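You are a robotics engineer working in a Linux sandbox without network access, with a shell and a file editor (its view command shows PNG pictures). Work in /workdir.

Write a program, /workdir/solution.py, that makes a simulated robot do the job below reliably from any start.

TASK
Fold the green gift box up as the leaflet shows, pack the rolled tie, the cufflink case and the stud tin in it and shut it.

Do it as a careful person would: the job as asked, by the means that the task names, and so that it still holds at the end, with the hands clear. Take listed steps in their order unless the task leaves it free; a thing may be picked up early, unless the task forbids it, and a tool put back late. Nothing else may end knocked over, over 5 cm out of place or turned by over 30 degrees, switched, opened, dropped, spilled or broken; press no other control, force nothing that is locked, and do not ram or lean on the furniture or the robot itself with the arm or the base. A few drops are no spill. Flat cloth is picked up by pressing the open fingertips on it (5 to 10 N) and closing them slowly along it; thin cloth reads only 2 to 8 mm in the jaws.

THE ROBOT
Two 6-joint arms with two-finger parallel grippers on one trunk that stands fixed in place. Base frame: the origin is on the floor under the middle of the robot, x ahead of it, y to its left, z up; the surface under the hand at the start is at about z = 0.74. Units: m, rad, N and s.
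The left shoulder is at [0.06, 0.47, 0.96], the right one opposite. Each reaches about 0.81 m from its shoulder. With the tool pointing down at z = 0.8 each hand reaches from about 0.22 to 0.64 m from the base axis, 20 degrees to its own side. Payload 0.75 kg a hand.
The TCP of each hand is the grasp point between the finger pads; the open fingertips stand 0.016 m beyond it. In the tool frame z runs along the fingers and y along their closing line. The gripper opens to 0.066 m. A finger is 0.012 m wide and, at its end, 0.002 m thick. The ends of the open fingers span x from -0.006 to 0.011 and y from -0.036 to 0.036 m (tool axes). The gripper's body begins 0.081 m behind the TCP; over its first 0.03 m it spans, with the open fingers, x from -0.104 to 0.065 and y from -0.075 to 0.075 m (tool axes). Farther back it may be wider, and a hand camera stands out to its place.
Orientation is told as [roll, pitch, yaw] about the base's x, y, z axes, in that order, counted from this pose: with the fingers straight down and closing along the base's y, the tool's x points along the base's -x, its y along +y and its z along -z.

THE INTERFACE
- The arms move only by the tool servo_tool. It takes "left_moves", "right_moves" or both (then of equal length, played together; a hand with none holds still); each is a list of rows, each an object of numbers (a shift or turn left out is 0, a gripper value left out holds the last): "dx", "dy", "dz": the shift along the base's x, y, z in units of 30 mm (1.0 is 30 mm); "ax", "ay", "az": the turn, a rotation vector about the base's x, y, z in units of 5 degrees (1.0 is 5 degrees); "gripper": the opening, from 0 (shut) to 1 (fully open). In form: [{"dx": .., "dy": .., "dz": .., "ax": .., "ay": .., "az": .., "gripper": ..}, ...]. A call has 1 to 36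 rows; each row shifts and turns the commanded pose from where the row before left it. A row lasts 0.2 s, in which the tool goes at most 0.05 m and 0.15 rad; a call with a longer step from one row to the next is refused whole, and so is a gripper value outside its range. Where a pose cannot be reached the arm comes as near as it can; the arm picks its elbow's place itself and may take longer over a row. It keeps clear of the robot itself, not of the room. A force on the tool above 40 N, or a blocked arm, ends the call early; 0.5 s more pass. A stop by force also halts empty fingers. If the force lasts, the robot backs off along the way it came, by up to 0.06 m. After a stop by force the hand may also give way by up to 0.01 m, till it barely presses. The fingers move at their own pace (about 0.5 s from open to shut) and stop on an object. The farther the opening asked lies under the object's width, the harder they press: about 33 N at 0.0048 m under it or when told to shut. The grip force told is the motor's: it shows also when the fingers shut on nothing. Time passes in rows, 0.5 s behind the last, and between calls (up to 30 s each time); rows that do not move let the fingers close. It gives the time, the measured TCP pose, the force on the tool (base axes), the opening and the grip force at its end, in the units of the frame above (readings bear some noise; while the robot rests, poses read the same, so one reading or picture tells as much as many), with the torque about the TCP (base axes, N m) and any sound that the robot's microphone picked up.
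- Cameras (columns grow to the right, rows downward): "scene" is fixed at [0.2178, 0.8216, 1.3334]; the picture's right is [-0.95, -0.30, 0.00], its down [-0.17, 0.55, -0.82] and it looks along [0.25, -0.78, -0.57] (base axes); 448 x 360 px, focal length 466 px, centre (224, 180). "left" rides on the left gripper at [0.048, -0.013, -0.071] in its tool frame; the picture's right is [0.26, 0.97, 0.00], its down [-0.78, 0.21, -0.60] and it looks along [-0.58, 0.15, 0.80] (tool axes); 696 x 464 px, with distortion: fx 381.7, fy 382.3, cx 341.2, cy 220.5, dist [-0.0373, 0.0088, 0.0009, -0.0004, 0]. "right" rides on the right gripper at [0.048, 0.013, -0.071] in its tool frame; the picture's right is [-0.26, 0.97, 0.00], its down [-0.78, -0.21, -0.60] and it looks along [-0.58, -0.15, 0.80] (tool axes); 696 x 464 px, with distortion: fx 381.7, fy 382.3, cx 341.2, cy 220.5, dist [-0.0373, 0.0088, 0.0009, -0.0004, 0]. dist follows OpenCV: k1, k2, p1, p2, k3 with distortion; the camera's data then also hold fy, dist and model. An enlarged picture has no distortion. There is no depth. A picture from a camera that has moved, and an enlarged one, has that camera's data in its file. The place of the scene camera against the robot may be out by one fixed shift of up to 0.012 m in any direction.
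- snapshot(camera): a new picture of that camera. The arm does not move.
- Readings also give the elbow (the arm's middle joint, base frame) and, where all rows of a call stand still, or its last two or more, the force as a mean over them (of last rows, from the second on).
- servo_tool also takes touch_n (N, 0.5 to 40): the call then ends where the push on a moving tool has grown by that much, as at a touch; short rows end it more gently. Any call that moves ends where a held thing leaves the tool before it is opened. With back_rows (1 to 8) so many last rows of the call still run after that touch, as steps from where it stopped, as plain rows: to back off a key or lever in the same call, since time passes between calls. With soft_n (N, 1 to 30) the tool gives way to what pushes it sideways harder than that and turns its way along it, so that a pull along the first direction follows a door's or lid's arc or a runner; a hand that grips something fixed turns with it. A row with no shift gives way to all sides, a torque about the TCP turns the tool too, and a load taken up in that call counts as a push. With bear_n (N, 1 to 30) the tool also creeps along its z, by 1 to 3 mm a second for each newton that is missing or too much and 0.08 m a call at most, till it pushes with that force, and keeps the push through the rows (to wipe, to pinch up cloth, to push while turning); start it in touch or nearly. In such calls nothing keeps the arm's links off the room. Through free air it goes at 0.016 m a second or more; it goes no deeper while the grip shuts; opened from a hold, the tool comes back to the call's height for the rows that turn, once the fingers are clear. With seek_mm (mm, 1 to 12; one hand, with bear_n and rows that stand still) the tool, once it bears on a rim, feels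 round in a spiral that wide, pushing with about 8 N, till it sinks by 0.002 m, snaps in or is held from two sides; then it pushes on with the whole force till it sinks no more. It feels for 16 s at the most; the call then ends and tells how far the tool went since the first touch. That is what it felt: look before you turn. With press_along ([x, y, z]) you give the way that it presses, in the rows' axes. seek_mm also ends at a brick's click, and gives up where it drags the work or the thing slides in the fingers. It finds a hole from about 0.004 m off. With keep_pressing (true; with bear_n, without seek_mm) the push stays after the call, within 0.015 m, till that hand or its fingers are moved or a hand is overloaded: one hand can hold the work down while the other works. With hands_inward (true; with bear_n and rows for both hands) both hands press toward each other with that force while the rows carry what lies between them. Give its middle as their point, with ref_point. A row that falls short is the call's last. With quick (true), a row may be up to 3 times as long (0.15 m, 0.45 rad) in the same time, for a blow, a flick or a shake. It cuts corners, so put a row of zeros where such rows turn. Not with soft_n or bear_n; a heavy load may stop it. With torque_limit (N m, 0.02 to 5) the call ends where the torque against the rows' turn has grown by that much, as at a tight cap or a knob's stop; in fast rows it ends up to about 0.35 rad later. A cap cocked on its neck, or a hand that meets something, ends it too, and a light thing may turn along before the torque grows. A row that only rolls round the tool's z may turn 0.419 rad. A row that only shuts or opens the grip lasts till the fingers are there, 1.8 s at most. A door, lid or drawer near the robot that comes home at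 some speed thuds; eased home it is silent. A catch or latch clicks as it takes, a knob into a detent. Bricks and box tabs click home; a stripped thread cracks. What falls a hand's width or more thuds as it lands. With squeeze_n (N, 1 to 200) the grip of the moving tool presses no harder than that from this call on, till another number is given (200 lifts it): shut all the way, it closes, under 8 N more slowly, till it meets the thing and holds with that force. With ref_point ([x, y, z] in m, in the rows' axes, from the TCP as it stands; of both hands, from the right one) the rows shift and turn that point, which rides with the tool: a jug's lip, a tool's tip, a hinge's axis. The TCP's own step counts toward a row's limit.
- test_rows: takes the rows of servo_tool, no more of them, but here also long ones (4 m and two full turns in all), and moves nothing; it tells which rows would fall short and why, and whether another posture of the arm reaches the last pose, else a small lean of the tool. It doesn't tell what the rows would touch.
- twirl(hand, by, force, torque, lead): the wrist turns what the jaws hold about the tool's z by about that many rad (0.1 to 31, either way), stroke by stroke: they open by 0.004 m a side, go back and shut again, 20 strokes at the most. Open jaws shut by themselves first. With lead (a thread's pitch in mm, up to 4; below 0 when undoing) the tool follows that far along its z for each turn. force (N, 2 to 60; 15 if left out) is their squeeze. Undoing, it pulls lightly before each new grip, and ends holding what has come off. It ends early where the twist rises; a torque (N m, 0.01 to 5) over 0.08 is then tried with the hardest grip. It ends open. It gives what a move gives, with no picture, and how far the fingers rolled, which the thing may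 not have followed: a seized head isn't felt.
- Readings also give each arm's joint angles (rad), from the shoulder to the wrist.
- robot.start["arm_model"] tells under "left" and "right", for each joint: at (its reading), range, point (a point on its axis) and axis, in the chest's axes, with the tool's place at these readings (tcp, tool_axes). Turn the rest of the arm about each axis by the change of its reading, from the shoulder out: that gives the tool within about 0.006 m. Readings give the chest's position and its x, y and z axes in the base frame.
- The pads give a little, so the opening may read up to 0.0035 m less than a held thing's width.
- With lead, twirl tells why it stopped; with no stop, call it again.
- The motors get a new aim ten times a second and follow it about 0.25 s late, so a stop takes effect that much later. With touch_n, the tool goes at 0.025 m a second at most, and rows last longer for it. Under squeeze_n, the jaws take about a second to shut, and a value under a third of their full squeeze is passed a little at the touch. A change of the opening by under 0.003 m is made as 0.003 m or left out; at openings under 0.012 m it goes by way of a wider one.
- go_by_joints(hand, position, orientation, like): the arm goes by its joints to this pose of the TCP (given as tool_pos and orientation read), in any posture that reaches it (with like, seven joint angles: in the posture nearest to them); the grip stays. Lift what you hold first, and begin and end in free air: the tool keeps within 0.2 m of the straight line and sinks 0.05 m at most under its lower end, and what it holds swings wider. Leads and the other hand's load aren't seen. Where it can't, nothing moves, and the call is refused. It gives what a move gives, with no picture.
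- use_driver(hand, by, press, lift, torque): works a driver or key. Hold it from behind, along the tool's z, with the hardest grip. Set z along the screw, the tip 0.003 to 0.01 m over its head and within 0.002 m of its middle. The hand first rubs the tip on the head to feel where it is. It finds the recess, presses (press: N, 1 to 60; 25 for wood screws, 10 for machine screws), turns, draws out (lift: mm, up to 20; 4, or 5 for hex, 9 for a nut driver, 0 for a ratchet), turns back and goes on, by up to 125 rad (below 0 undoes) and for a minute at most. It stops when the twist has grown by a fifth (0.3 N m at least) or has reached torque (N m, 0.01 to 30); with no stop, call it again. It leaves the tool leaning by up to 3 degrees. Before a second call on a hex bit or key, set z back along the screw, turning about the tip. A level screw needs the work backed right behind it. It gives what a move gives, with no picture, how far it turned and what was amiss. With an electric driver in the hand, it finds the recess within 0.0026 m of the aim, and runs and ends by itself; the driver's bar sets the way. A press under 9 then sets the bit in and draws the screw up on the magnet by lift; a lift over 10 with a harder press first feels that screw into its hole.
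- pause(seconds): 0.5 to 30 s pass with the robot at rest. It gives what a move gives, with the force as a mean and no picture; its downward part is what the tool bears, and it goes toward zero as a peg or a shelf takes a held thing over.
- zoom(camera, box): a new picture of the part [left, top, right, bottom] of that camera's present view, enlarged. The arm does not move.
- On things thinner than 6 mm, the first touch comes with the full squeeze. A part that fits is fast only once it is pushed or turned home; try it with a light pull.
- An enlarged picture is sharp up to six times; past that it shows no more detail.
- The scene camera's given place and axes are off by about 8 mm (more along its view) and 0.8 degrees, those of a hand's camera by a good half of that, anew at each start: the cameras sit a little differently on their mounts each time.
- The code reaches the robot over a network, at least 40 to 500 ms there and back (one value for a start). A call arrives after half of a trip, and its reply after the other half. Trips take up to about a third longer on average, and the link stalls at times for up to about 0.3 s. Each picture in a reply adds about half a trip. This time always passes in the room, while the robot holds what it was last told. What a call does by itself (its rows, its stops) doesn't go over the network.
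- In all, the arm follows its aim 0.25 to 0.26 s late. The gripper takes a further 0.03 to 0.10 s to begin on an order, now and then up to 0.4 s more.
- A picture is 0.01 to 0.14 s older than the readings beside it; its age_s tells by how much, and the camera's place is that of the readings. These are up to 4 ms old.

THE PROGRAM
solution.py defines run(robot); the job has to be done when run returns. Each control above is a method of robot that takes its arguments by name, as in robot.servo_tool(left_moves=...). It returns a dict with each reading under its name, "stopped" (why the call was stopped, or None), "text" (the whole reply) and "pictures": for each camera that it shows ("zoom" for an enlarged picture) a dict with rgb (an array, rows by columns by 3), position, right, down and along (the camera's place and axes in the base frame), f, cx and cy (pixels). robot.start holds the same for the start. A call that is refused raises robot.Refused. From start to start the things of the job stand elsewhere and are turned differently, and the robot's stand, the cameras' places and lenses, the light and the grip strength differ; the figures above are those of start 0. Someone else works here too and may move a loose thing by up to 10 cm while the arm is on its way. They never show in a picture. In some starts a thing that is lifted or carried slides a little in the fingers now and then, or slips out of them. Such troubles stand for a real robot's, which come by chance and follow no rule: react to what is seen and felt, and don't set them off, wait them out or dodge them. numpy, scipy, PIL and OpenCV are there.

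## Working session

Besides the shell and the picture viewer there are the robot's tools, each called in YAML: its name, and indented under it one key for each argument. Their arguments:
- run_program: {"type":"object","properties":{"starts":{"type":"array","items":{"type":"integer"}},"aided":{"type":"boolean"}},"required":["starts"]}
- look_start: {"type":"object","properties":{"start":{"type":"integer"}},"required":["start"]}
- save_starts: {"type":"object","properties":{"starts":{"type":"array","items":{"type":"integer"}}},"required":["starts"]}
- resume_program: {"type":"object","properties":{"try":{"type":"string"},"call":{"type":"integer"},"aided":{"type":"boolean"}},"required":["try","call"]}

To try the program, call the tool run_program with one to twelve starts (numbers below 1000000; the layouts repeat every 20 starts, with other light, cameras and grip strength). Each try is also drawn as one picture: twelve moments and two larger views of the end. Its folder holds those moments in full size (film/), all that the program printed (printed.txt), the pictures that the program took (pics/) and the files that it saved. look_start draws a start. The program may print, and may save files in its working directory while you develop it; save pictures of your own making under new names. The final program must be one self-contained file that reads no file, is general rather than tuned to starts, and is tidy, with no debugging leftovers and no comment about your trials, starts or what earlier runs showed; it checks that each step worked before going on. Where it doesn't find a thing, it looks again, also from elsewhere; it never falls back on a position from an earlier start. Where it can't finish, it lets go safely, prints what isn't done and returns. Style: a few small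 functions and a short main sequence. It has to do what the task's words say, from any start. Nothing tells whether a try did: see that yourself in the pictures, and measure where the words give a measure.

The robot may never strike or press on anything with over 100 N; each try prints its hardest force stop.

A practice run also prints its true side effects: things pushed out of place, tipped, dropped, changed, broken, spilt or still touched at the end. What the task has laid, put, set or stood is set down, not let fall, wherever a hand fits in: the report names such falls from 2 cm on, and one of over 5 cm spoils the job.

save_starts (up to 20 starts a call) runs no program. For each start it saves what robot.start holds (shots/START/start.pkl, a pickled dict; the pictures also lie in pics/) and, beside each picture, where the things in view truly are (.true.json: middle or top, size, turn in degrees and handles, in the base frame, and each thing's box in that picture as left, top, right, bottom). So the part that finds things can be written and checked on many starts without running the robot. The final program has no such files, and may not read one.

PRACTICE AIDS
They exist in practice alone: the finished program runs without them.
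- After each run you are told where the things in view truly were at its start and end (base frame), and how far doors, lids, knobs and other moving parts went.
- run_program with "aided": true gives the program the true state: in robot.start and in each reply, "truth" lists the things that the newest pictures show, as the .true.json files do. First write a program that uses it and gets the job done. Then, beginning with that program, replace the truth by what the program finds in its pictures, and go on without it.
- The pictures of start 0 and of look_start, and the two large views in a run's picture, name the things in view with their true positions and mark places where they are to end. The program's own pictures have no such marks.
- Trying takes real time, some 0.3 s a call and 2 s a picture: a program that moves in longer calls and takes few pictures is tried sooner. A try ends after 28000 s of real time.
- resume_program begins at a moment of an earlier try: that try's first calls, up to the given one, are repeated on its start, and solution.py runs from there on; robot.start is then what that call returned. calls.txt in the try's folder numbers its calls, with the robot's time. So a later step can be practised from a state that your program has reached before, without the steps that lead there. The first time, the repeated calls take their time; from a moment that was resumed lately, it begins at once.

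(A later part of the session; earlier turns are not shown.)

```bash
cd /workdir; cat dev/src/j_lid.py dev/src/z_main.py dev/src/g_things.py; cat dev/mk.py
```

```text
# ---------------------------------------------------------------- the back wall, the packing and the lid

LAST_PLACE = 338, -25, 0
BACK_CREASE = np.array([0, 81.5, 1.5])
PUSHER = hand(-X, Y, 35)


def backward(angle):
    """The direction of the back wall or of the lid when it has been turned up by an angle."""
    return UP * sin(angle) + Y * cos(angle)


def press_ear(job, name):
    """Ploughs a back ear flat against its side wall, so that it rests square and out of the back wall's way."""
    bring(job, LAST_PLACE, slack=1.5)
    arm, side = job.left, 1 if '+' in name else -1
    jaws = lambda inside, v, opening, z=30: tips(hand(-X, Y, 18), (side * (91.5 - inside + opening / 2), v, z), opening)
    job.expect({name: 95})
    pin(job, job.right, 0, -15, z=3, lean=22, closing=-Y, force=15)
    job.approach(arm, jaws(30, 116, 50))
    job.work(arm, jaws(30, 95, 50), jaws(24, 46, 40), pace=6)
    job.work(arm, jaws(12, 44, 14), pace=6)
    job.clasp(arm, 0, squeeze_n=15)
    job.work(arm, jaws(28, 50, 40), jaws(28, 75, 40, 85), pace=10, squeeze_n=30)
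    job.look()


def hoist(job):
    """Pinches a wing and lifts the lid by it, which breaks in the back wall's crease."""
    bring(job, LAST_PLACE, slack=1.5)
    arm = job.left
    wing = lambda angle, opening, back=0: tips(
        about(X, angle) @ hand(X, Y, 35), BACK_CREASE + about(X, angle) @ ((84, 106.5, 22.5) + backward(55) * back), opening)
    job.expect({'back': 14, 'lid': 0})
    pin(job, job.right, 0, 5, z=3, lean=22, closing=-Y, force=20)
    job.approach(arm, wing(0, 30, 30))
    job.work(arm, wing(0, 30))
    job.clasp(arm, 0, squeeze_n=20)
    for angle, force in (25, 4.3), (55, 3):
        job.work(arm, wing(angle, 0), pace=6, push=backward(angle + 90) * force)
    job.work(arm, wing(25, 0))
    job.clasp(arm, 30)
    job.work(arm, wing(25, 30, 50))
    job.look()


def under_lid(back, lid, lap, gap=0):
    """The waypoint at which the lid's far edge rests on the slanted fingers, lap mm up from their tips."""
    edge = BACK_CREASE + 48 * backward(back) + 153.3 * backward(back + lid)
    return tips(PUSHER, edge - lap * backward(55) + (7 + 0.36 * lap + gap) * backward(-35), 0)


def on_lid(back, lid, distance):
    """The waypoint at which the fingertips touch the lid's outer face, at a distance from its crease."""
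    slope = back + lid
    point = BACK_CREASE + 48 * backward(back) + distance * backward(slope)
    return tips(PUSHER, point + (1.5 + 5.5 * abs(cos(slope - 55))) * backward(slope - 90), 0)


def lift_lid(job):
    """Slips the left fingers under the lid's far edge and pushes it nearly upright."""
    arm, back, lid = job.left, job.box['back'], job.box['lid']
    R, p, _ = under_lid(back, lid, 28)
    job.approach(arm, (R, p + Y * 60, 0))
    job.work(arm, (R, p + Y * 10, 0))
    job.work(arm, under_lid(back, lid, 28, -1), pace=3, push=-Y * 2, squeeze_n=10)
    for a, b, lap in np.linspace((back, lid, 28), (80, 8, 16), 6)[1:]:
        job.work(arm, under_lid(a, b, lap), pace=6, push=backward(a + b + 90) * 2)


def stand_back_wall(job):
    job.expect({'back': 31, 'lid': 3})
    pin(job, job.right, 0, 5, z=3, lean=22, closing=-Y, force=20)
    lift_lid(job)
    job.work(job.left, under_lid(60, 8, 16), under_lid(35, 5, 10, 25), pace=10)
    job.look()


def raise_back_wall(job):
    box = job.box
    for name in 'back ear+', 'back ear-':
        job.persist(f'square the {name}', lambda: box[name] > 85, lambda: press_ear(job, name))
    job.persist('start the back wall', lambda: box['back'] > 9, lambda: hoist(job))
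    job.persist('raise the back wall', lambda: box['back'] > 24, lambda: stand_back_wall(job))


def is_packed(job, thing):
    """Whether a thing stands in the box, clear of the wings' and the flap's way down the walls."""
    foot, yaw = job.places[thing.name]
    u, v, _ = job.box.axes.T @ (foot - job.box.at(0, 0, 0) + [about(UP, yaw) @ (*corner, 0) for corner in thing.outline]).T
    return abs(u).max() < 85 and -67 < v.min() and v.max() < 84


def put_in(job, thing):
    spot(job, thing)
    move_thing(job, thing, job.box.at(*thing.berth, THICK), job.box.axes @ thing.closing, False, 66)
    spot(job, thing)


def pack(job):
    for thing in THINGS:
        job.persist(f'pack the {thing.name}', lambda: is_packed(job, thing), lambda: put_in(job, thing))


def close_lid(job):
    """The left hand brings the lid over while the right holds the front wall, then steers the flap in behind it."""
    bring(job, LAST_PLACE, slack=1.5)
    left, right = job.arms
    tucker = lambda v, z: tips(hand(Y, -Y, 30), (0, v, z), 0)
    job.expect({'back': 88, 'lid': 92, 'flap': 87}, {'back': 55, 'lid': 45})
    pin(job, right, 0, -78.5, z=51, lean=35, closing=-Y, force=15)
    lift_lid(job)
    for station in (90, 10, 135), (90, 25, 118), (90, 42, 105):
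        job.work(left, on_lid(*station), pace=6)
    job.work(right, tucker(-85, 60), tucker(-115, 66), pace=6)
    for station in (90, 55, 100), (89, 71, 100):
        job.work(left, on_lid(*station), pace=6)
    for point in (-95, 65), (-82, 58), (-68, 55):
        job.work(right, tucker(*point), pace=3)
    job.work(left, on_lid(87, 82, 100), pace=3, push=-UP * 3)
    job.work(right, tucker(-95, 60), tucker(-120, 110), pace=6)
    job.work(left, on_lid(88, 92, 100), pace=3, push=-UP * 2)
    job.work(left, on_lid(88, 80, 100), pace=3)
    job.work(left, on_lid(88, 50, 100), pace=5)
    job.look()


def shut(job):
    box = job.box
    job.persist('shut the lid', lambda: box['back'] + box['lid'] > 176, lambda: close_lid(job), tries=3)
# ---------------------------------------------------------------- the job

def run(robot):
    job = Job(robot)
    try:
        note_things(job, job.calibrate(), least=0.6)
        clear_the_table(job)
        job.look()
        for crease in SIDES:
            bend(job, crease)
        fold_ears(job)
        fold_front(job)
        for crease in LID_PARTS:
            bend(job, crease)
        raise_back_wall(job)
        pack(job)
        shut(job)
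    except (Trouble, robot.Refused) as trouble:
        print(f'The job is not finished: {trouble}')
        with suppress(Trouble, robot.Refused):
            job.back_off()
# ---------------------------------------------------------------- handling the things

SURVEY = [(330, -250), (540, -240), (330, -30), (540, -20), (400, 200)]
PARKING = [np.array([x, -290, TABLE]) for x in range(290, 551, 10)]


def note_things(job, photos, least=0.68):
    """Notes where the things show in the pictures; gives those that do."""
    seen = []
    for thing in THINGS:
        fit, foot, yaw = max((find_thing(thing, photo, job.box.camera(photo)) for photo in photos), key=lambda found: found[0])
        if fit > least:
            job.places[thing.name] = foot, yaw
            seen.append(thing)
    return seen


def stretch(job, point):
    return np.hypot(*(point - job.right.points[1])[:2])


def peer(job, x, y):
    """A picture of a spot of the table from close above."""
    arm, target = job.right, np.array([x, y, TABLE])
    way = -arm.inward(target)
    back = max(90, stretch(job, target) - 500)
    job.aim(arm, target - way * back + UP * 280, bearing(X, way), target)
    return job.photo(arm)


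def spot(job, thing):
    """Where a thing is, seen from close above: first where it last was, then all over the table."""
    job.stand_aside(job.left)
    last = [job.places[thing.name][0][:2]] if thing.name in job.places else []
    for target in last + SURVEY:
        for _ in range(3):
            if thing not in note_things(job, [peer(job, *target)]):
                break
            aimed, target = target, job.places[thing.name][0][:2]
            if np.linalg.norm(target - aimed) < 35:
                return job.places[thing.name]
    raise Trouble(f'the {thing.name} was not found')


def room(job, thing, point):
    """How far a point is from the other things and from the box's walls."""
    rim = job.box.rim()
    walls = rim[rim[:, 2] > 30] - job.box.axes.T @ (point - job.box.at(0, 0, 0))
    return min([np.hypot(*(point - job.places[other.name][0])[:2]) - np.hypot(*other.outline[0])
                for other in THINGS if other is not thing and other.name in job.places] + [np.hypot(*walls.T[:2]).min(initial=999)])


def grasps(job, thing, leaning):
    """The hand's axes for taking a thing, the most upright and least crowded first."""
    arm, (foot, yaw) = job.right, job.places[thing.name]
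    inward, found = arm.inward(foot), []
    turns = [(yaw + 90 + askew + flip, askew) for askew in (0, -12, 12, -24, 24) for flip in (0, 180)]
    for heading, askew in turns if thing is CASE else [(heading, 0) for heading in range(0, 360, 15)]:
        closing = about(UP, heading) @ X
        behind = np.cross(UP, closing)
        crowded = max(0, 22 - min(room(job, thing, foot + closing * 40 * side) for side in (-1, 1)))
        for lean, tilt in [(lean, tilt) for lean in (0, 15, 25, 35) for tilt in (0, 10)] if leaning else [(0, 0)]:
            R = about(behind, -tilt * np.sign(closing @ inward)) @ hand(closing, behind, lean)
            found.append((abs(askew) / 20 + lean / 25 + tilt / 4 + crowded / 3 - behind @ inward / 4, R, behind @ inward))
    for _, R, facing in sorted(found, key=lambda grasp: grasp[0]):
        if facing > -0.3 and arm.reaches(*tips(R, foot + UP * 8, 0)[:2]):
            yield R


def move_thing(job, thing, goal, closing, leaning, height):
    """Picks a thing up, carries it low, at height for the last part, and sets it down, the jaws closing along a line."""
    arm, foot = job.right, job.places[thing.name][0]
    R = next(grasps(job, thing, leaning), None)
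    if R is None:
        raise Trouble(f'the {thing.name} is out of reach')
    there, here = arm.inward(goal), arm.inward(foot)
    spin = bearing(R[:, 0], here) + bearing(here, there) + (bearing(there, closing) + 180) % 180 - 90
    hold = lambda point, z, share=0, grip=0: tips(about(UP, spin * share) @ R, point + UP * (z + 7), grip)
    nearer = foot + here * 15 * leaning
    job.reach(arm, R, hold(foot, 0)[1] - R[:, 2] * 50, OPEN)
    job.follow(arm, [hold(foot, 0, grip=OPEN)], pace=6)
    job.clasp(arm, 0, squeeze_n=12)
    if abs(arm.width - thing.width) > 9:
        raise Trouble(f'the jaws missed the {thing.name}')
    before = goal + unit(foot - goal) * min(190, np.linalg.norm(foot - goal) / 2) if height > 45 else (nearer + goal) / 2
    try:
        job.follow(arm, [hold(foot, 12), hold(nearer, 42), hold(before, 42, 0.5), hold(before, height, 0.7), hold(goal, height, 1)], pace=12)
    except Trouble:
        if arm.width > 15:
            job.follow(arm, [hold(nearer, height), hold(foot, 0)])
        raise
    job.follow(arm, [hold(goal, 0, 1)], pace=6, push=-UP * 2)
    job.clasp(arm, min(OPEN, thing.width + 12))
    job.places[thing.name] = goal, 0
    job.rise(arm)


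def is_parked(job, thing):
    return job.places[thing.name][0][1] < -260 and stretch(job, job.places[thing.name][0]) < 560


def park(job, thing):
    """Sets a thing down out of the folding's way, where the upright hand can fetch it."""
    spot(job, thing)
    goal = max(PARKING, key=lambda place: min(room(job, thing, place), 62) + place[0] / 100)
    move_thing(job, thing, goal, Y, True, 42)
    spot(job, thing)


def clear_the_table(job):
    for thing in THINGS:
        if thing.name not in job.places:
            spot(job, thing)
    for thing in sorted(THINGS, key=lambda thing: -stretch(job, job.places[thing.name][0])):
        job.persist(f'set the {thing.name} aside', lambda: is_parked(job, thing), lambda: park(job, thing))
"""mk.py [--upto STEP] [--resume RUN CALL] [--body CODE]: solution.py = final.py + harness"""
import argparse,sys; sys.path.insert(0,'/workdir/dev'); import build
a=argparse.ArgumentParser(); a.add_argument('--upto',default=''); a.add_argument('--resume',nargs=2); a.add_argument('--body',default=''); a.add_argument('--cheat',action='store_true'); a=a.parse_args()
steps='park drag slide nick pry sweep turn_ear lift_front break_top lock_front press_ear hoist stand_back_wall put_in close_lid fold_ears fold_front raise_back_wall pack shut'.split()
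open('/workdir/solution.py','w').write(open('/workdir/dev/final.py').read()+f"\nUPTO={a.upto!r}; RESUME={a.resume and (a.resume[0],int(a.resume[1]))!r}; BODY={a.body!r}; CHEAT={a.cheat}; STEPS={steps!r}\n"+open('/workdir/dev/harness.py').read())
```

```bash
cd /workdir; cat dev/harness.py; cat dev/show.sh; cat dev/ed.py; cat dev/src/d_sight.py
```

```text
# ================================================================ dev harness
import pickle as _pk, builtins as _b, time as _t, traceback as _tb
np.set_printoptions(precision=1, suppress=True, linewidth=200)
_OUT = open('out.txt', 'w'); _FINE = open('fine.txt', 'w')
def print(*a): _b.print(*a, file=_OUT, flush=True); _b.print(*a, file=_FINE, flush=True)
_TRUE = {'side-':'left side','side+':'right side','front ear-':'left front ear','front ear+':'right front ear','back ear-':'left back ear','back ear+':'right back ear','front':'front wall','top':'wall top','inner':'inner wall','back':'back wall','lid':'lid','wing-':'left lid wing','wing+':'right lid wing','flap':'lid flap'}
_SH = {n: n.replace('front ear', 'fe').replace('back ear', 'be').replace('side', 's').replace('wing', 'w').replace('front', 'F').replace('top', 'T').replace('inner', 'I').replace('back', 'B').replace('lid', 'L').replace('flap', 'fl') for n in _TRUE}
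class _Done(Exception): pass
class _H:
    calls = 0; time = 0; T = {}; job = None; looks = []; states = {}; reply = None; photos = []
def _true_pose():
    b = _H.T.get('box'); return None if not b else np.array([b['centre'][0] * 1000, b['centre'][1] * 1000, b['yaw']])
def _true_angles(): return {n: _H.T[t]['now'] for n, t in _TRUE.items() if t in _H.T}
def _tr(): return f"{_true_pose()} " + ' '.join(f'{_SH[n]}={a:.0f}' for n, a in _true_angles().items() if abs(a) > 0.7) + (f" tilt {_H.T['box']['tilt']}" if _H.T.get('box', {}).get('tilt') else '')
class _Proxy:
    def __init__(s, robot): s._r = robot; s.start = robot.start; s.Refused = robot.Refused; s._note(robot.start)
    def _note(s, r):
        _H.time = r.get('time', _H.time); _H.reply = r = {**(_H.reply or {}), **r}
        for t in r.get('truth') or []:
            n = t['name'].replace('green gift box', '').strip() or 'box'; old = _H.T.get(n); _H.T[n] = t
            if old and n in ('box', 'rolled tie', 'cufflink case', 'stud tin', 'box leaflet'):
                d = 1000 * np.linalg.norm(np.subtract(t['centre'], old['centre']))
                if d > (15 if n == 'box' else 4):
                    far = min(np.linalg.norm(np.subtract(t['centre'], r[a + '_tool_pos'])) for a in ('left', 'right'))
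                    if far > (0.27 if n == 'box' else 0.05) or n == 'box leaflet': print(f'  !! {n} moved {d:.0f} to {t["centre"]} call {_H.calls} hand {far:.2f} away')
    def __getattr__(s, name):
        def call(**k):
            _H.calls += 1; r = getattr(s._r, name)(**k); s._note(r)
            if name == 'servo_tool':
                a = 'left' if 'left_moves' in k else 'right'; heard = [l for l in r['text'].split('\n') if 'heard' in l]
                arm = getattr(_H.job, a); box = _H.job.box; tp = _true_pose(); arm.read(r); R, p = arm.pose()
                B, o = (box.axes, box.at(0, 0, 0)) if tp is None else (about(UP, tp[2]), np.r_[tp[:2], TABLE])
                _b.print(f'   {_H.calls} {a[0]}', *[B.T @ (p + R @ [0, f * arm.width / 2, TIP] - o) for f in (-1, 1)], f'w {arm.width:.1f} F', B.T @ r[a + '_wrist_force'], '|', _tr(), *heard, file=_FINE, flush=True)
                if heard or r['stopped']: print(f'  .. call {_H.calls}', a, (r['stopped'] or '')[:90], *heard)
            return r
        return call
def _dump():
    _pk.dump(dict(looks=_H.looks, states=_H.states, photos=_H.photos, model={k: v for k, v in _H.start.items() if k != 'pictures'}), open('log.pkl', 'wb'))
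def _state(job):
    return _pk.dumps(dict(box={k: v for k, v in job.box.__dict__.items() if k != 'arms'}, arms=[a.__dict__ for a in job.arms], job={k: v for k, v in job.__dict__.items() if k not in ('robot', 'left', 'right', 'arms', 'box')}, T=_H.T))
def _wrap(owner, name, before=None, after=None):
    f = owner[name] if isinstance(owner, dict) else getattr(owner, name)
    def g(*a, **k):
        before and before(*a, **k); r = f(*a, **k); after and after(r, *a, **k); return r
    owner.__setitem__(name, g) if isinstance(owner, dict) else setattr(owner, name, g)
def _report(tag, job):
    tp, ta, box = _true_pose(), _true_angles(), job.box
    if tp is None: return print(f'    {tag} [{_H.calls}]', box.state[POSE], ' '.join(f'{_SH[n]}={box[n]:.0f}' for n in _TRUE if abs(box[n]) > 1.5))
    print(f'    {tag} [{_H.calls}] err', box.state[POSE] - tp, '|', _tr(), '|', ' '.join(f'{_SH[n]}~{box[n]:.0f}' for n, a in ta.items() if abs(box[n] - a) > 2.5))
def _cheat(job):
    tp, ta, box = _true_pose(), _true_angles(), job.box
    if not CHEAT or tp is None or not hasattr(job, 'bias'): return
    if np.abs(box.state[POSE] - tp - job.bias).max() > 5: print('    CHEAT pose'); box.state[POSE] = tp + job.bias
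    for n, a in ta.items():
        if abs(box[n] - a) > 7 and n not in box.fixed: print('    CHEAT', n); box[n] = a
def _photo(r, job, arm):
    r.call = _H.calls; _H.photos.append(dict(call=_H.calls, side=arm.side, q=arm.q, T=dict(_H.T), state=job.box.state.copy()))
def _pre_look(job, *a, **k): _H.before = _state(job)
def _post_look(r, job, *a, **k):
    _H.looks.append(dict(call=_H.calls, before=_H.before, args=(a, k), after=job.box.state.copy(), T=dict(_H.T), share=r)); _report('look %.2f' % r, job); _cheat(job); _H.states[_H.calls] = _state(job); _dump()
def _post_cal(r, job):
    _report('calibrated', job); print('    offsets', *[np.r_[np.degrees(a.errors[:8]), a.errors[8:]] for a in job.arms], 'eye', job.box.state[14:17], job.box.state[31:34])
    if _true_pose() is not None: job.bias = job.box.state[POSE] - _true_pose()
def _post_spot(r, job, thing):
    t = _H.T.get(thing.name); _H.states[_H.calls] = _state(job)
    print(f'    spot {thing.name} [{_H.calls}]', r[0][:2], r[1], *(('err', r[0][:2] - 1000 * np.array(t['centre'][:2]), round((r[1] - t['yaw'] + 90) % 180 - 90) if thing is CASE else '', 'z', t['centre'][2], 'tilt', t.get('tilt')) if t else ()))
def _step(name):
    def before(job, *a, **k):
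        tag = name + ' ' + ' '.join(str(getattr(x, 'name', x)) for x in a[:1])
        if UPTO and tag.startswith(UPTO): raise _Done()
        print(f'{tag} t={_H.time:.0f}')
    return before
_wrap(Job, 'photo', after=_photo); _wrap(Job, 'look', _pre_look, _post_look); _wrap(Job, 'calibrate', after=_post_cal); _wrap(globals(), 'spot', after=_post_spot)
for _n in STEPS: _n in globals() and _wrap(globals(), _n, _step(_n))
_init, _run = Job.__init__, run
def _job_init(job, robot):
    _init(job, robot); _H.job = job
    if RESUME:
        S = _pk.loads(_H.old['states'][RESUME[1]]); job.box.__dict__.update(S['box']); job.__dict__.update(S['job']); _H.T = {**S['T'], **_H.T}
        for a, d in zip(job.arms, S['arms']): a.__dict__.update(d)
Job.__init__ = _job_init
def run(robot):
    if RESUME:
        _H.old = _pk.load(open(f'/workdir/runs/{RESUME[0]}/log.pkl', 'rb')); _H.calls = RESUME[1]
        for k in ('arm_model', 'chest position'): robot.start.setdefault(k, _H.old['model'][k])
    _H.start = robot.start; t0 = _t.time()
    try:
        if BODY: exec(BODY, {**globals(), 'job': Job(_Proxy(robot))})
        else: _run(_Proxy(robot))
    except _Done: pass
    except Exception: print(_tb.format_exc()[-900:])
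    print(f'END t={_H.time:.0f} calls {_H.calls} wall {_t.time() - t0:.0f} from {_t.strftime("%H:%M:%S", _t.gmtime(t0))} cpu {_t.process_time():.0f}', _tr(), [(n, _H.T[n]['centre']) for n in ('rolled tie', 'cufflink case', 'stud tin') if n in _H.T]); _dump()
for d in $(ls -d /workdir/runs/${1}_*); do echo "### $(basename $d)"; cat $d/${4:-out}.txt | sed 's/  */ /g; s/\[ /[/g' | sed "${2:-}" | cut -c1-${3:-200}; done
def sub(f,*pairs):
    f='/workdir/dev/src/'+[x for x in __import__('os').listdir('/workdir/dev/src') if x.startswith(f)][0] if len(f)==1 else f
    s=open(f).read()
    for a,b in zip(pairs[::2],pairs[1::2]):
        assert a in s,(f,a); s=s.replace(a,b)
    open(f,'w').write(s)
# ---------------------------------------------------------------- seeing the box

class Photo:
    """An undistorted, white-balanced picture, with the joint angles that it was taken at."""

    def __init__(self, picture, arm=None):
        self.arm, self.q = arm, arm and arm.q
        self.K = np.array([[picture['f'], 0, picture['cx'] - 0.5],
                           [0, picture.get('fy', picture['f']), picture['cy'] - 0.5], [0, 0, 1]])
        rgb = cv2.undistort(np.asarray(picture['rgb']), self.K, np.array(picture.get('dist', np.zeros(5)), float))
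        rgb = cv2.GaussianBlur(rgb.astype(np.float32), (0, 0), 0.8)
        low = rgb.min(2)
        pale = (low > 0.7 * np.percentile(low, 98)) & (low > 0.6 * rgb.max(2))
        self.rgb = rgb / np.median(rgb[pale] if pale.sum() > 500 else rgb.reshape(-1, 3), 0)
        self.red, self.green = self.rgb[..., 0], self.rgb[..., 1] - self.rgb[..., 0]
        self.card = np.where(self.green > 0.2 * self.red + 0.025, 1, np.where(self.red > 0.4, -1, 0)).astype(np.float32)
        axes = np.array([picture['right'], picture['down'], picture['along']]).T
        self.given = Rotation.from_matrix(axes).as_matrix(), 1000 * np.array(picture['position'])

    def pixels(self, camera, points):
        seen = (points - camera[1]) @ camera[0]
        return (seen / np.maximum(seen[..., 2:], 1.0) @ self.K.T)[..., :2]

    def rays(self, camera, pixels):
        return np.c_[pixels, np.ones(len(pixels))] @ np.linalg.inv(self.K).T @ camera[0].T

    @staticmethod
    def sample(image, pixels):
        return cv2.remap(image, np.clip(pixels, -9, 9999).astype(np.float32), None, cv2.INTER_LINEAR)


def expected_edges(photo, camera, frames, ids):
    """Those of the rim samples where green should end (a step), or where a cut edge should show as a tan line
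    on green (a ridge): their ids, pixels, normals away from the green, and whether they are ridges."""
    points = placed(frames, RIM_PANEL[ids], RIM_POINT[ids])
    px, depth = photo.pixels(camera, points), (points - camera[1]) @ camera[0][:, 2]
    keep = (depth > 30) & (px > 5).all(1) & (px < np.array(photo.red.shape[::-1]) - 6).all(1)
    keep[keep] = cast(frames, camera[1], photo.rays(camera, px[keep]))[0] > depth[keep] - 1
    ids, px, depth = ids[keep], px[keep], depth[keep]
    along = photo.pixels(camera, placed(frames, RIM_PANEL[ids], RIM_POINT[ids] + RIM_ALONG[ids])) - px
    normal = along[:, ::-1] * [1, -1] / (np.linalg.norm(along, axis=1)[:, None] + 1e-9)
    across = np.multiply.outer([-4.5, -0.4, 0.4, 4.5], normal * (photo.K[0, 0] / depth)[:, None])
    a, b, c, d = cast(frames, camera[1], photo.rays(camera, (px + across).reshape(-1, 2)))[1].reshape(4, -1)
    middle = RIM_POINT[ids, 2] == THICK / 2
    side = np.where(middle, a & d & ~b & ~c, (a & b & ~c & ~d).astype(int) - (d & c & ~b & ~a))
    keep = side != 0
    return ids[keep], px[keep], (normal * side[:, None])[keep], middle[keep]


def edge_strength(photo, px, normal, ridge, reach):
    """How clearly each expected edge shows, pixel by pixel from -reach to reach along its normal, and whether
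    something dark hides the place."""
    line = px[:, None] + normal[:, None] * np.arange(-reach - 4.0, reach + 5)[:, None]
    green, red = photo.sample(photo.green, line), photo.sample(photo.red, line)
    k = np.arange(4, 2 * reach + 5)
    step = (green[:, k - 1] + green[:, k - 2] - green[:, k + 1] - green[:, k + 2]) / 2
    step *= (green[:, k - 3] > 0.2 * red[:, k - 3] + 0.025) & (green[:, k + 3] < 0.06) & (red[:, k + 3] > 0.3)
    tint = green / (red + 0.15)
    line = 0.6 * ((tint[:, k - 3] + tint[:, k + 3]) / 2 - tint[:, k]) * (np.minimum(tint[:, k - 4], tint[:, k + 4]) > 0.15)
    hidden = ((red < 0.3) & (tint < 0.15))[:, [reach, reach + 8]].any(1)
    return np.where(ridge[:, None], line, step), hidden


def find_edges(photo, camera, frames, reach):
    """The expected edges that show within reach: (ids, where they show, normals), and the share that shows."""
    ids, px, normal, ridge = expected_edges(photo, camera, frames, np.arange(len(RIM_PANEL)))
    if not len(ids):
        return ids, px, normal, 0
    strength, hidden = edge_strength(photo, px, normal, ridge, reach + 1)
    before, here, after = strength[:, :-2], strength[:, 1:-1], strength[:, 2:]
    peak = (here >= before) & (here > after) & (here > CLEAR_EDGE)
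    shift = np.arange(-reach, reach + 1) + 0.5 * (before - after) / np.minimum(before - 2 * here + after, -1e-9)
    shift = shift[np.arange(len(ids)), np.where(peak, np.abs(shift), np.inf).argmin(1)]
    found = peak.any(1)
    return ids[found], (px + normal * shift[:, None])[found], normal[found], found.sum() / (np.sum(found | ~hidden) + 10)


CLEAR_EDGE = 0.06
ARM_DOUBT = np.tile([0.03] * 6 + [0.009] * 2 + [3.0] * 3 + [0.007] * 3 + [4.0, 4.0, 8.0], 2)
ARMS, POSE, ANGLES = slice(0, 34), slice(34, 37), slice(37, None)
WOBBLE = np.array([0.001] * 3 + [0.3] * 3)


class Sight:
    """What the pictures tell: for each arm its errors and those of its camera's mount, then the
    place of the box (x, y, yaw) and the angles of its creases."""

    def __init__(self, arms):
        self.arms = arms
        self.state = np.zeros(ANGLES.start + len(NAMES))
        self.doubt = np.diag(ARM_DOUBT ** 2)
        self.fixed = {'floor', 'tab-', 'tab+'}

    def __getitem__(self, name):
        return self.state[ANGLES][NAMES.index(name)]

    def __setitem__(self, name, angle):
        self.state[ANGLES][NAMES.index(name)] = angle

    @property
    def axes(self):
        return about(UP, self.state[POSE][2])

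    def at(self, u, v, z):
        return np.array([*self.state[POSE][:2], TABLE]) + self.axes @ [u, v, z]

    def share_of(self, arm):
        return np.arange(ARMS.stop).reshape(2, -1)[self.arms.index(arm)]

    def rim(self):
        """Points along all the card's edges, in the box's frame."""
        return placed(panel_frames(self.state[ANGLES]), RIM_PANEL, RIM_POINT)

    def camera(self, photo, state=None, wobble=np.zeros(6)):
        """Where a picture's camera truly was."""
        if photo.arm is None:
            return photo.given
        errors = (self.state if state is None else state)[self.share_of(photo.arm)]
        (R0, p0), (R1, p1) = photo.arm.chain(photo.q)[:2], photo.arm.chain(photo.q, errors[:11])[:2]
        R, p = R1 @ R0.T @ photo.given[0], p1 + R1 @ R0.T @ (photo.given[1] - p0)
        return R @ turn(errors[11:14] + wobble[:3]), p + R @ (errors[14:] + wobble[3:])

    def view(self, photo, state, wobble=np.zeros(6)):
        """The camera and the panels in the box's frame."""
        (R, p), (x, y, yaw) = self.camera(photo, state, wobble), state[POSE]
        back = about(UP, -yaw)
        return (back @ R, back @ (p - [x, y, TABLE])), panel_frames(state[ANGLES])

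    def locate(self, photos, spans):
        """Tries places of the box round the present one, for the one that lies best on the green."""
        points = placed(panel_frames(self.state[ANGLES]), FACE_PANEL, FACE_POINT)
        grid = [here + np.arange(-span, span + 1, step) for here, span, step in zip(self.state[POSE], spans, (10, 10, 4))]
        places = np.array([(x, y, TABLE) for x in grid[0] for y in grid[1]])
        scores = np.zeros((len(grid[2]), len(places)))
        for photo in photos:
            camera, card = self.camera(photo), cv2.GaussianBlur(photo.card, (0, 0), 3)
            for score, yaw in zip(scores, grid[2]):
                score += photo.sample(card, photo.pixels(camera, places[:, None] + points @ about(UP, yaw).T)).sum(1)
        i, j = np.unravel_index(scores.argmax(), scores.shape)
        self.state[POSE] = *places[j, :2], grid[2][i]

    def search(self, photos, name):
        """Tries angles of a crease, for the one at which the edges beyond it show best."""
        angles, scores = np.r_[self[name], np.arange(-51 if 'ear' in name else 0, 125, 3)], []
        ids = np.flatnonzero(np.isin(RIM_PANEL, [NAMES.index(each) for each in offspring(name)]))
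        for self[name] in angles:
            scores.append(self.evidence(photos, ids) - 3 * bool(scores))
        self[name] = angles[np.argmax(scores)]

    def evidence(self, photos, ids=np.arange(len(RIM_PANEL))):
        """The count of the expected edges that show, less those that are missing."""
        total = 0
        for photo in photos:
            _, px, normal, ridge = expected_edges(photo, *self.view(photo, self.state), ids)
            if len(px):
                strength, hidden = edge_strength(photo, px, normal, ridge, 2)
                total += np.sum(np.clip(strength.max(1) / CLEAR_EDGE - 1, -0.8, 1) * ~hidden)
        return total

    def misses(self, photo, state, wobble, edges):
        ids, px, normal, _ = edges
        camera, frames = self.view(photo, state, wobble)
        return ((photo.pixels(camera, placed(frames, RIM_PANEL[ids], RIM_POINT[ids])) - px) * normal).sum(1)

    def fit(self, photos, reaches, calibrate=False):
        """Moves the state till the card's edges lie on those in the pictures; gives the share of them that show."""
        n, bent = len(self.state), [abs(self[name]) > 1.5 for name in NAMES]
        loose = [0 if calibrate or name in self.fixed else 8 if b else 1 for name, b in zip(NAMES, bent)]
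        scale = np.r_[ARM_DOUBT * calibrate, 100, 100, 30, loose, np.tile(WOBBLE, len(photos))]
        start, moved = np.r_[self.state, np.zeros(6 * len(photos))], np.zeros(len(scale))
        prior = np.eye(len(scale))
        prior[ARMS, ARMS] = np.linalg.inv(self.doubt / np.outer(ARM_DOUBT, ARM_DOUBT))
        for reach in reaches:
            prior[n:, n:] = np.eye(len(scale) - n) / max(1, reach / 3) ** 2
            H, slope, shares = prior.copy(), prior @ moved, []
            for i, photo in enumerate(photos):
                now, own = start + moved * scale, slice(n + 6 * i, n + 6 * i + 6)
                edges = find_edges(photo, *self.view(photo, now[:n], now[own]), reach)
                shares.append(edges[3])
                miss, J = self.misses(photo, now[:n], now[own], edges), np.zeros((len(edges[0]), len(scale)))
                for k in np.r_[self.share_of(photo.arm), ARMS.stop:n, own]:
                    if scale[k]:
                        nudged = now + 1e-3 * scale * (np.arange(len(scale)) == k)
                        J[:, k] = (self.misses(photo, nudged[:n], nudged[own], edges) - miss) / 1e-3
                weight = 0.25 / (max(reach / 4, 0.6) ** 2 + miss ** 2)
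                H, slope = H + J.T @ (J * weight[:, None]), slope + J.T @ (weight * miss)
            moved -= np.linalg.solve(H, slope)
        self.state = (start + moved * scale)[:n]
        if calibrate:
            self.doubt = np.linalg.inv(H)[ARMS, ARMS] * np.outer(ARM_DOUBT, ARM_DOUBT)
            for arm in self.arms:
                arm.errors = self.state[self.share_of(arm)][:11]
        return shares
```

```bash
cd /workdir; cat dev/fake.py; ls runs | tail -n 12
```

```text
"""dry run of solution.py's motions without physics: ideal arms, the estimator is told that all went as expected"""
import sys,os,pickle,json; sys.path.insert(0,'/workdir/dev'); import build, final, clear
from final import *
np.set_printoptions(precision=1,suppress=True,linewidth=190)
from lay import things
os.chdir('/workdir')
class Fake:
    class Refused(Exception): pass
    def __init__(s,n): s.start=pickle.load(open(f'shots/{n}/start.pkl','rb'))
NEAR={}; COUNT=[0,0]
def play(job,arm,joints,grips,loads=None,**k):
    other=job.other(arm); COUNT[0]+=(len(joints)-1)//36+1; COUNT[1]+=len(joints)
    if np.abs(np.diff(np.vstack([arm.goal,joints]),axis=0)).max()>0.3: print('   JUMP',arm.side,[f.name for f in __import__('traceback').extract_stack()[-5:-1]],np.degrees(np.vstack([arm.goal,joints])).round()[max(0,np.abs(np.diff(np.vstack([arm.goal,joints]),axis=0)).max(1).argmax()-2):][:6])
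    for q,g in list(zip(joints,grips))[::-2]:
        A={n.replace('front ear','fear').replace('back ear','bear'):job.box[n] for n in NAMES}
        for key,(d,what) in clear.report({arm.side:(*arm.pose(q),g),other.side:(*other.pose(),other.width)},job.box.at(0,0,0),job.box.axes,A).items():
            if 'card' not in key and d<NEAR.get(key,(25,))[0]: NEAR[key]=(round(d),what)
    arm.q=arm.goal=arm.aim=np.array(joints[-1]); arm.grip=grips[-1]; arm.load=np.zeros(6) if loads is None else loads[-1]; arm.width=max(arm.grip,getattr(job,'holding',0) if arm.grip==0 else 0)
    job.clicks+=1
Job.play=play
def look(job):
    job.watch()
    for n,a in (job.outcomes or [{}])[0].items(): job.box[n]=a
    job.outcomes=()
    if getattr(job,'going',None): job.box.state[POSE]=job.going; job.going=None
Job.look=look; Job.photo=lambda job,arm:None
def wrap(name):
    f=getattr(final,name)
    def g(job,*a):
        if name=='slide': job.going=a[0]
        if name=='drag':
            arm,(p0,p1),*_=next(drags(job,a[0])); sp=p0[1]+p0[0][:,2]*TIP; sh=(p1[1]+p1[0][:,2]*TIP-sp)*.93; v=sp[1]
            yaw=job.box.state[POSE][2]+np.degrees(-0.7*sh[0]*(v-65)/((v-65)**2+167**2)); job.going=(*(job.box.at(*sp+sh)-about(UP,yaw)@sp)[:2],yaw); job.nd=getattr(job,'nd','')+f' {arm.side[0]}{v:.0f}'; job.nd+='(%d)'%min((np.array([*job.going[:2],0])+about(UP,yaw)@[0,v,0])[0] for v in (-130,230))
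        job.holding=a[0].width if name in('park','put_in') else 56 if name=='nick' else 0
        f(job,*a)
        if NEAR or V: print(' ',name,*[getattr(x,'name',x) for x in a],dict(NEAR))
        NEAR.clear()
    setattr(final,name,g)
for n in 'park drag slide nick sweep turn_ear lift_front break_top lock_front press_ear hoist stand_back_wall put_in close_lid'.split(): wrap(n)
def spot(job,t): job.stand_aside(job.left); peer(job,*job.places[t.name][0][:2]); return job.places[t.name]
final.spot=spot
V='-v' in sys.argv; P=np.load('dev/true_poses.npy')
for n in map(int,[a for a in sys.argv[1:] if a[0]!='-']):
    job=Job(Fake(n)); T={**things(n+20),**things(n)}; job.box.state[POSE]=P[n]*[1000,1000,180/np.pi]; print('start',n)
    for t in THINGS: job.places[t.name]=np.r_[1000*np.array(T.get(t.name,{'centre':[.55,-.2]})['centre'][:2]),TABLE],T.get(t.name,{'yaw':0})['yaw']
    job.box.locate=lambda *a:0; job.box.fit=lambda *a,**k:[1]; final.Photo=lambda *a:None
    here=job.box.state[POSE].copy(); job.box.locate=lambda *a:job.box.state.__setitem__(POSE,here)
    try:
        job.calibrate(); print('  cal',dict(NEAR)); NEAR.clear(); clear_the_table(job); print('  parked',[p[0][:2] for p in job.places.values()])
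        if '-p' in sys.argv: bring(job,SIDES[0].place); bring(job,SIDES[1].place); print('  drags',job.nd); continue
        for c in SIDES: bend(job,c)
        fold_ears(job); fold_front(job)
        for c in LID_PARTS: bend(job,c)
        raise_back_wall(job); pack(job); shut(job)
    except Trouble as e: print('TROUBLE',e)
    print(COUNT)
067_start6
068_start12
068_start18
068_start3
068_start6
069_start12
069_start3
069_start6
070_start12
070_start18
070_start3
070_start6
```

```bash
cd /workdir; for s in 3 6 12 18; do echo "## $s"; grep -B3 -E '\.\. call.*force' runs/070_start$s/fine.txt | sed 's/  */ /g; s/\[ /[/g' | cut -c1-140; done | head -60; grep -n -i leaf dev/clear.py
```

```text
## 3
 97 l [-37.5 57.7 115.3] [28.4 56.7 115.4] w 65.9 F [2.2 0.3 4.9] | [305. 193. 1.] 
 98 l [-38. 55.2 13. ] [27.9 54.4 13. ] w 65.9 F [2. -1.1 4.8] | [305. 193. 1.] 
 99 l [-39.7 56.9 5.9] [25.6 56. 5.6] w 65.3 F [-2.5 0.9 5.5] | [307. 191. 1.] 
 .. call 99 left stopped in row 4 (left hand): the force on the tool passed its limit at 48 N (the readings
--
 170 l [-39.8 229.1 118.3] [25.8 228.8 119. ] w 65.6 F [7.8 -5.9 -2.2] | [324. 53. 5.] 
 171 l [-37.8 231. 12.5] [27.8 231. 12.3] w 65.6 F [1.6 -0.7 4. ] | [324. 53. 5.] 
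 172 l [-40.8 231.9 6.1] [24.2 231.8 5.8] w 65.0 F [-2.4 1.8 6.3] | [327. 51. 5.] 
 .. call 172 left stopped in row 3 (left hand): the force on the tool passed its limit at 40 N (the readings
## 6
 240 r [-138.1 -51.8 2. ] [-76.1 -52.3 2.1] w 62.0 F [-14. -10.4 19.4] | [399. 46. 7.] s-=3 s+=78 fe+=-16 be+=-17
 241 r [-137.9 -51.7 2. ] [-76.2 -52.2 2.1] w 61.7 F [-11.7 -6.9 18.9] | [399. 46. 7.] s-=3 s+=78 fe+=-16 be+=-17
 242 r [-137.3 -50.9 7. ] [-77.4 -51.6 2.1] w 60.1 F [5.2 6.5 0.4] | [401. 46. 7.] s+=78 fe+=-16 be+=-16
 .. call 242 right stopped in row 5 (right hand): the force on the tool passed its limit at 40 N (the reading
## 12
 329 l [19.9 61.5 113.5] [19.9 61.5 113.5] w 0.0 F [0.7 -0.4 2.8] | [384. 51. 5.] s+=79 fe+=-20 be+=-20
 330 l [25.5 60.7 16.8] [25.5 60.7 16.8] w 0.0 F [-6.5 5.9 4.5] | [384. 51. 5.] s+=79 fe+=-20 be+=-20
 331 l [23.5 63.4 7.9] [23.5 63.4 7.9] w 0.0 F [-2.1 0.7 3. ] | [384. 50. 5.] s+=79 fe+=-20 be+=-20
 .. call 331 left stopped in row 5 (left hand): the force on the tool passed its limit at 47 N (the readings
--
 378 r [-64.3 -54.4 26. ] [1.3 -57.4 29.5] w 65.8 F [-13.7 -13.7 4.5] | [399. 56. 6.] s-=133 s+=79 fe+=-20 be+=-20
 379 r [-60.5 -54.3 21.8] [5.4 -56.3 25.4] w 66.0 F [-15.3 -9.6 17.9] | [399. 56. 6.] s-=142 s+=79 fe-=-13 fe+=-20 be-=-13 be+=-20
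 380 r [-58.6 -54.5 19.1] [7.3 -55.7 22.4] w 66.0 F [2. 3.4 6. ] | [399. 56. 6.] s-=148 s+=79 fe-=-34 fe+=-20 be-=-34 be+=-20
 .. call 380 right stopped in row 3 (right hand): the force on the tool passed its limit at 40 N (the reading
## 18
 75 l [-32.1 230.1 121.7] [33.9 230.1 122.5] w 66.0 F [8.6 -4.2 -1.4] | [326. 69. 2.] 
 76 l [-32.8 231.9 9.9] [33.2 231.6 9.3] w 66.0 F [2.6 -1.9 4.1] | [326. 69. 2.] 
 77 l [-33.6 233.4 5. ] [31.7 233.3 4.7] w 65.3 F [3.5 0.3 6. ] | [327. 68. 2.] 
 .. call 77 left stopped in row 3 (left hand): the force on the tool passed its limit at 43 N (the readings
32:        d=foot+0.6*(P[:,2]-740)-P[:,0]; i=d.argmin(); out[side[0]+'-leaf']=(d[i],L[i])
```

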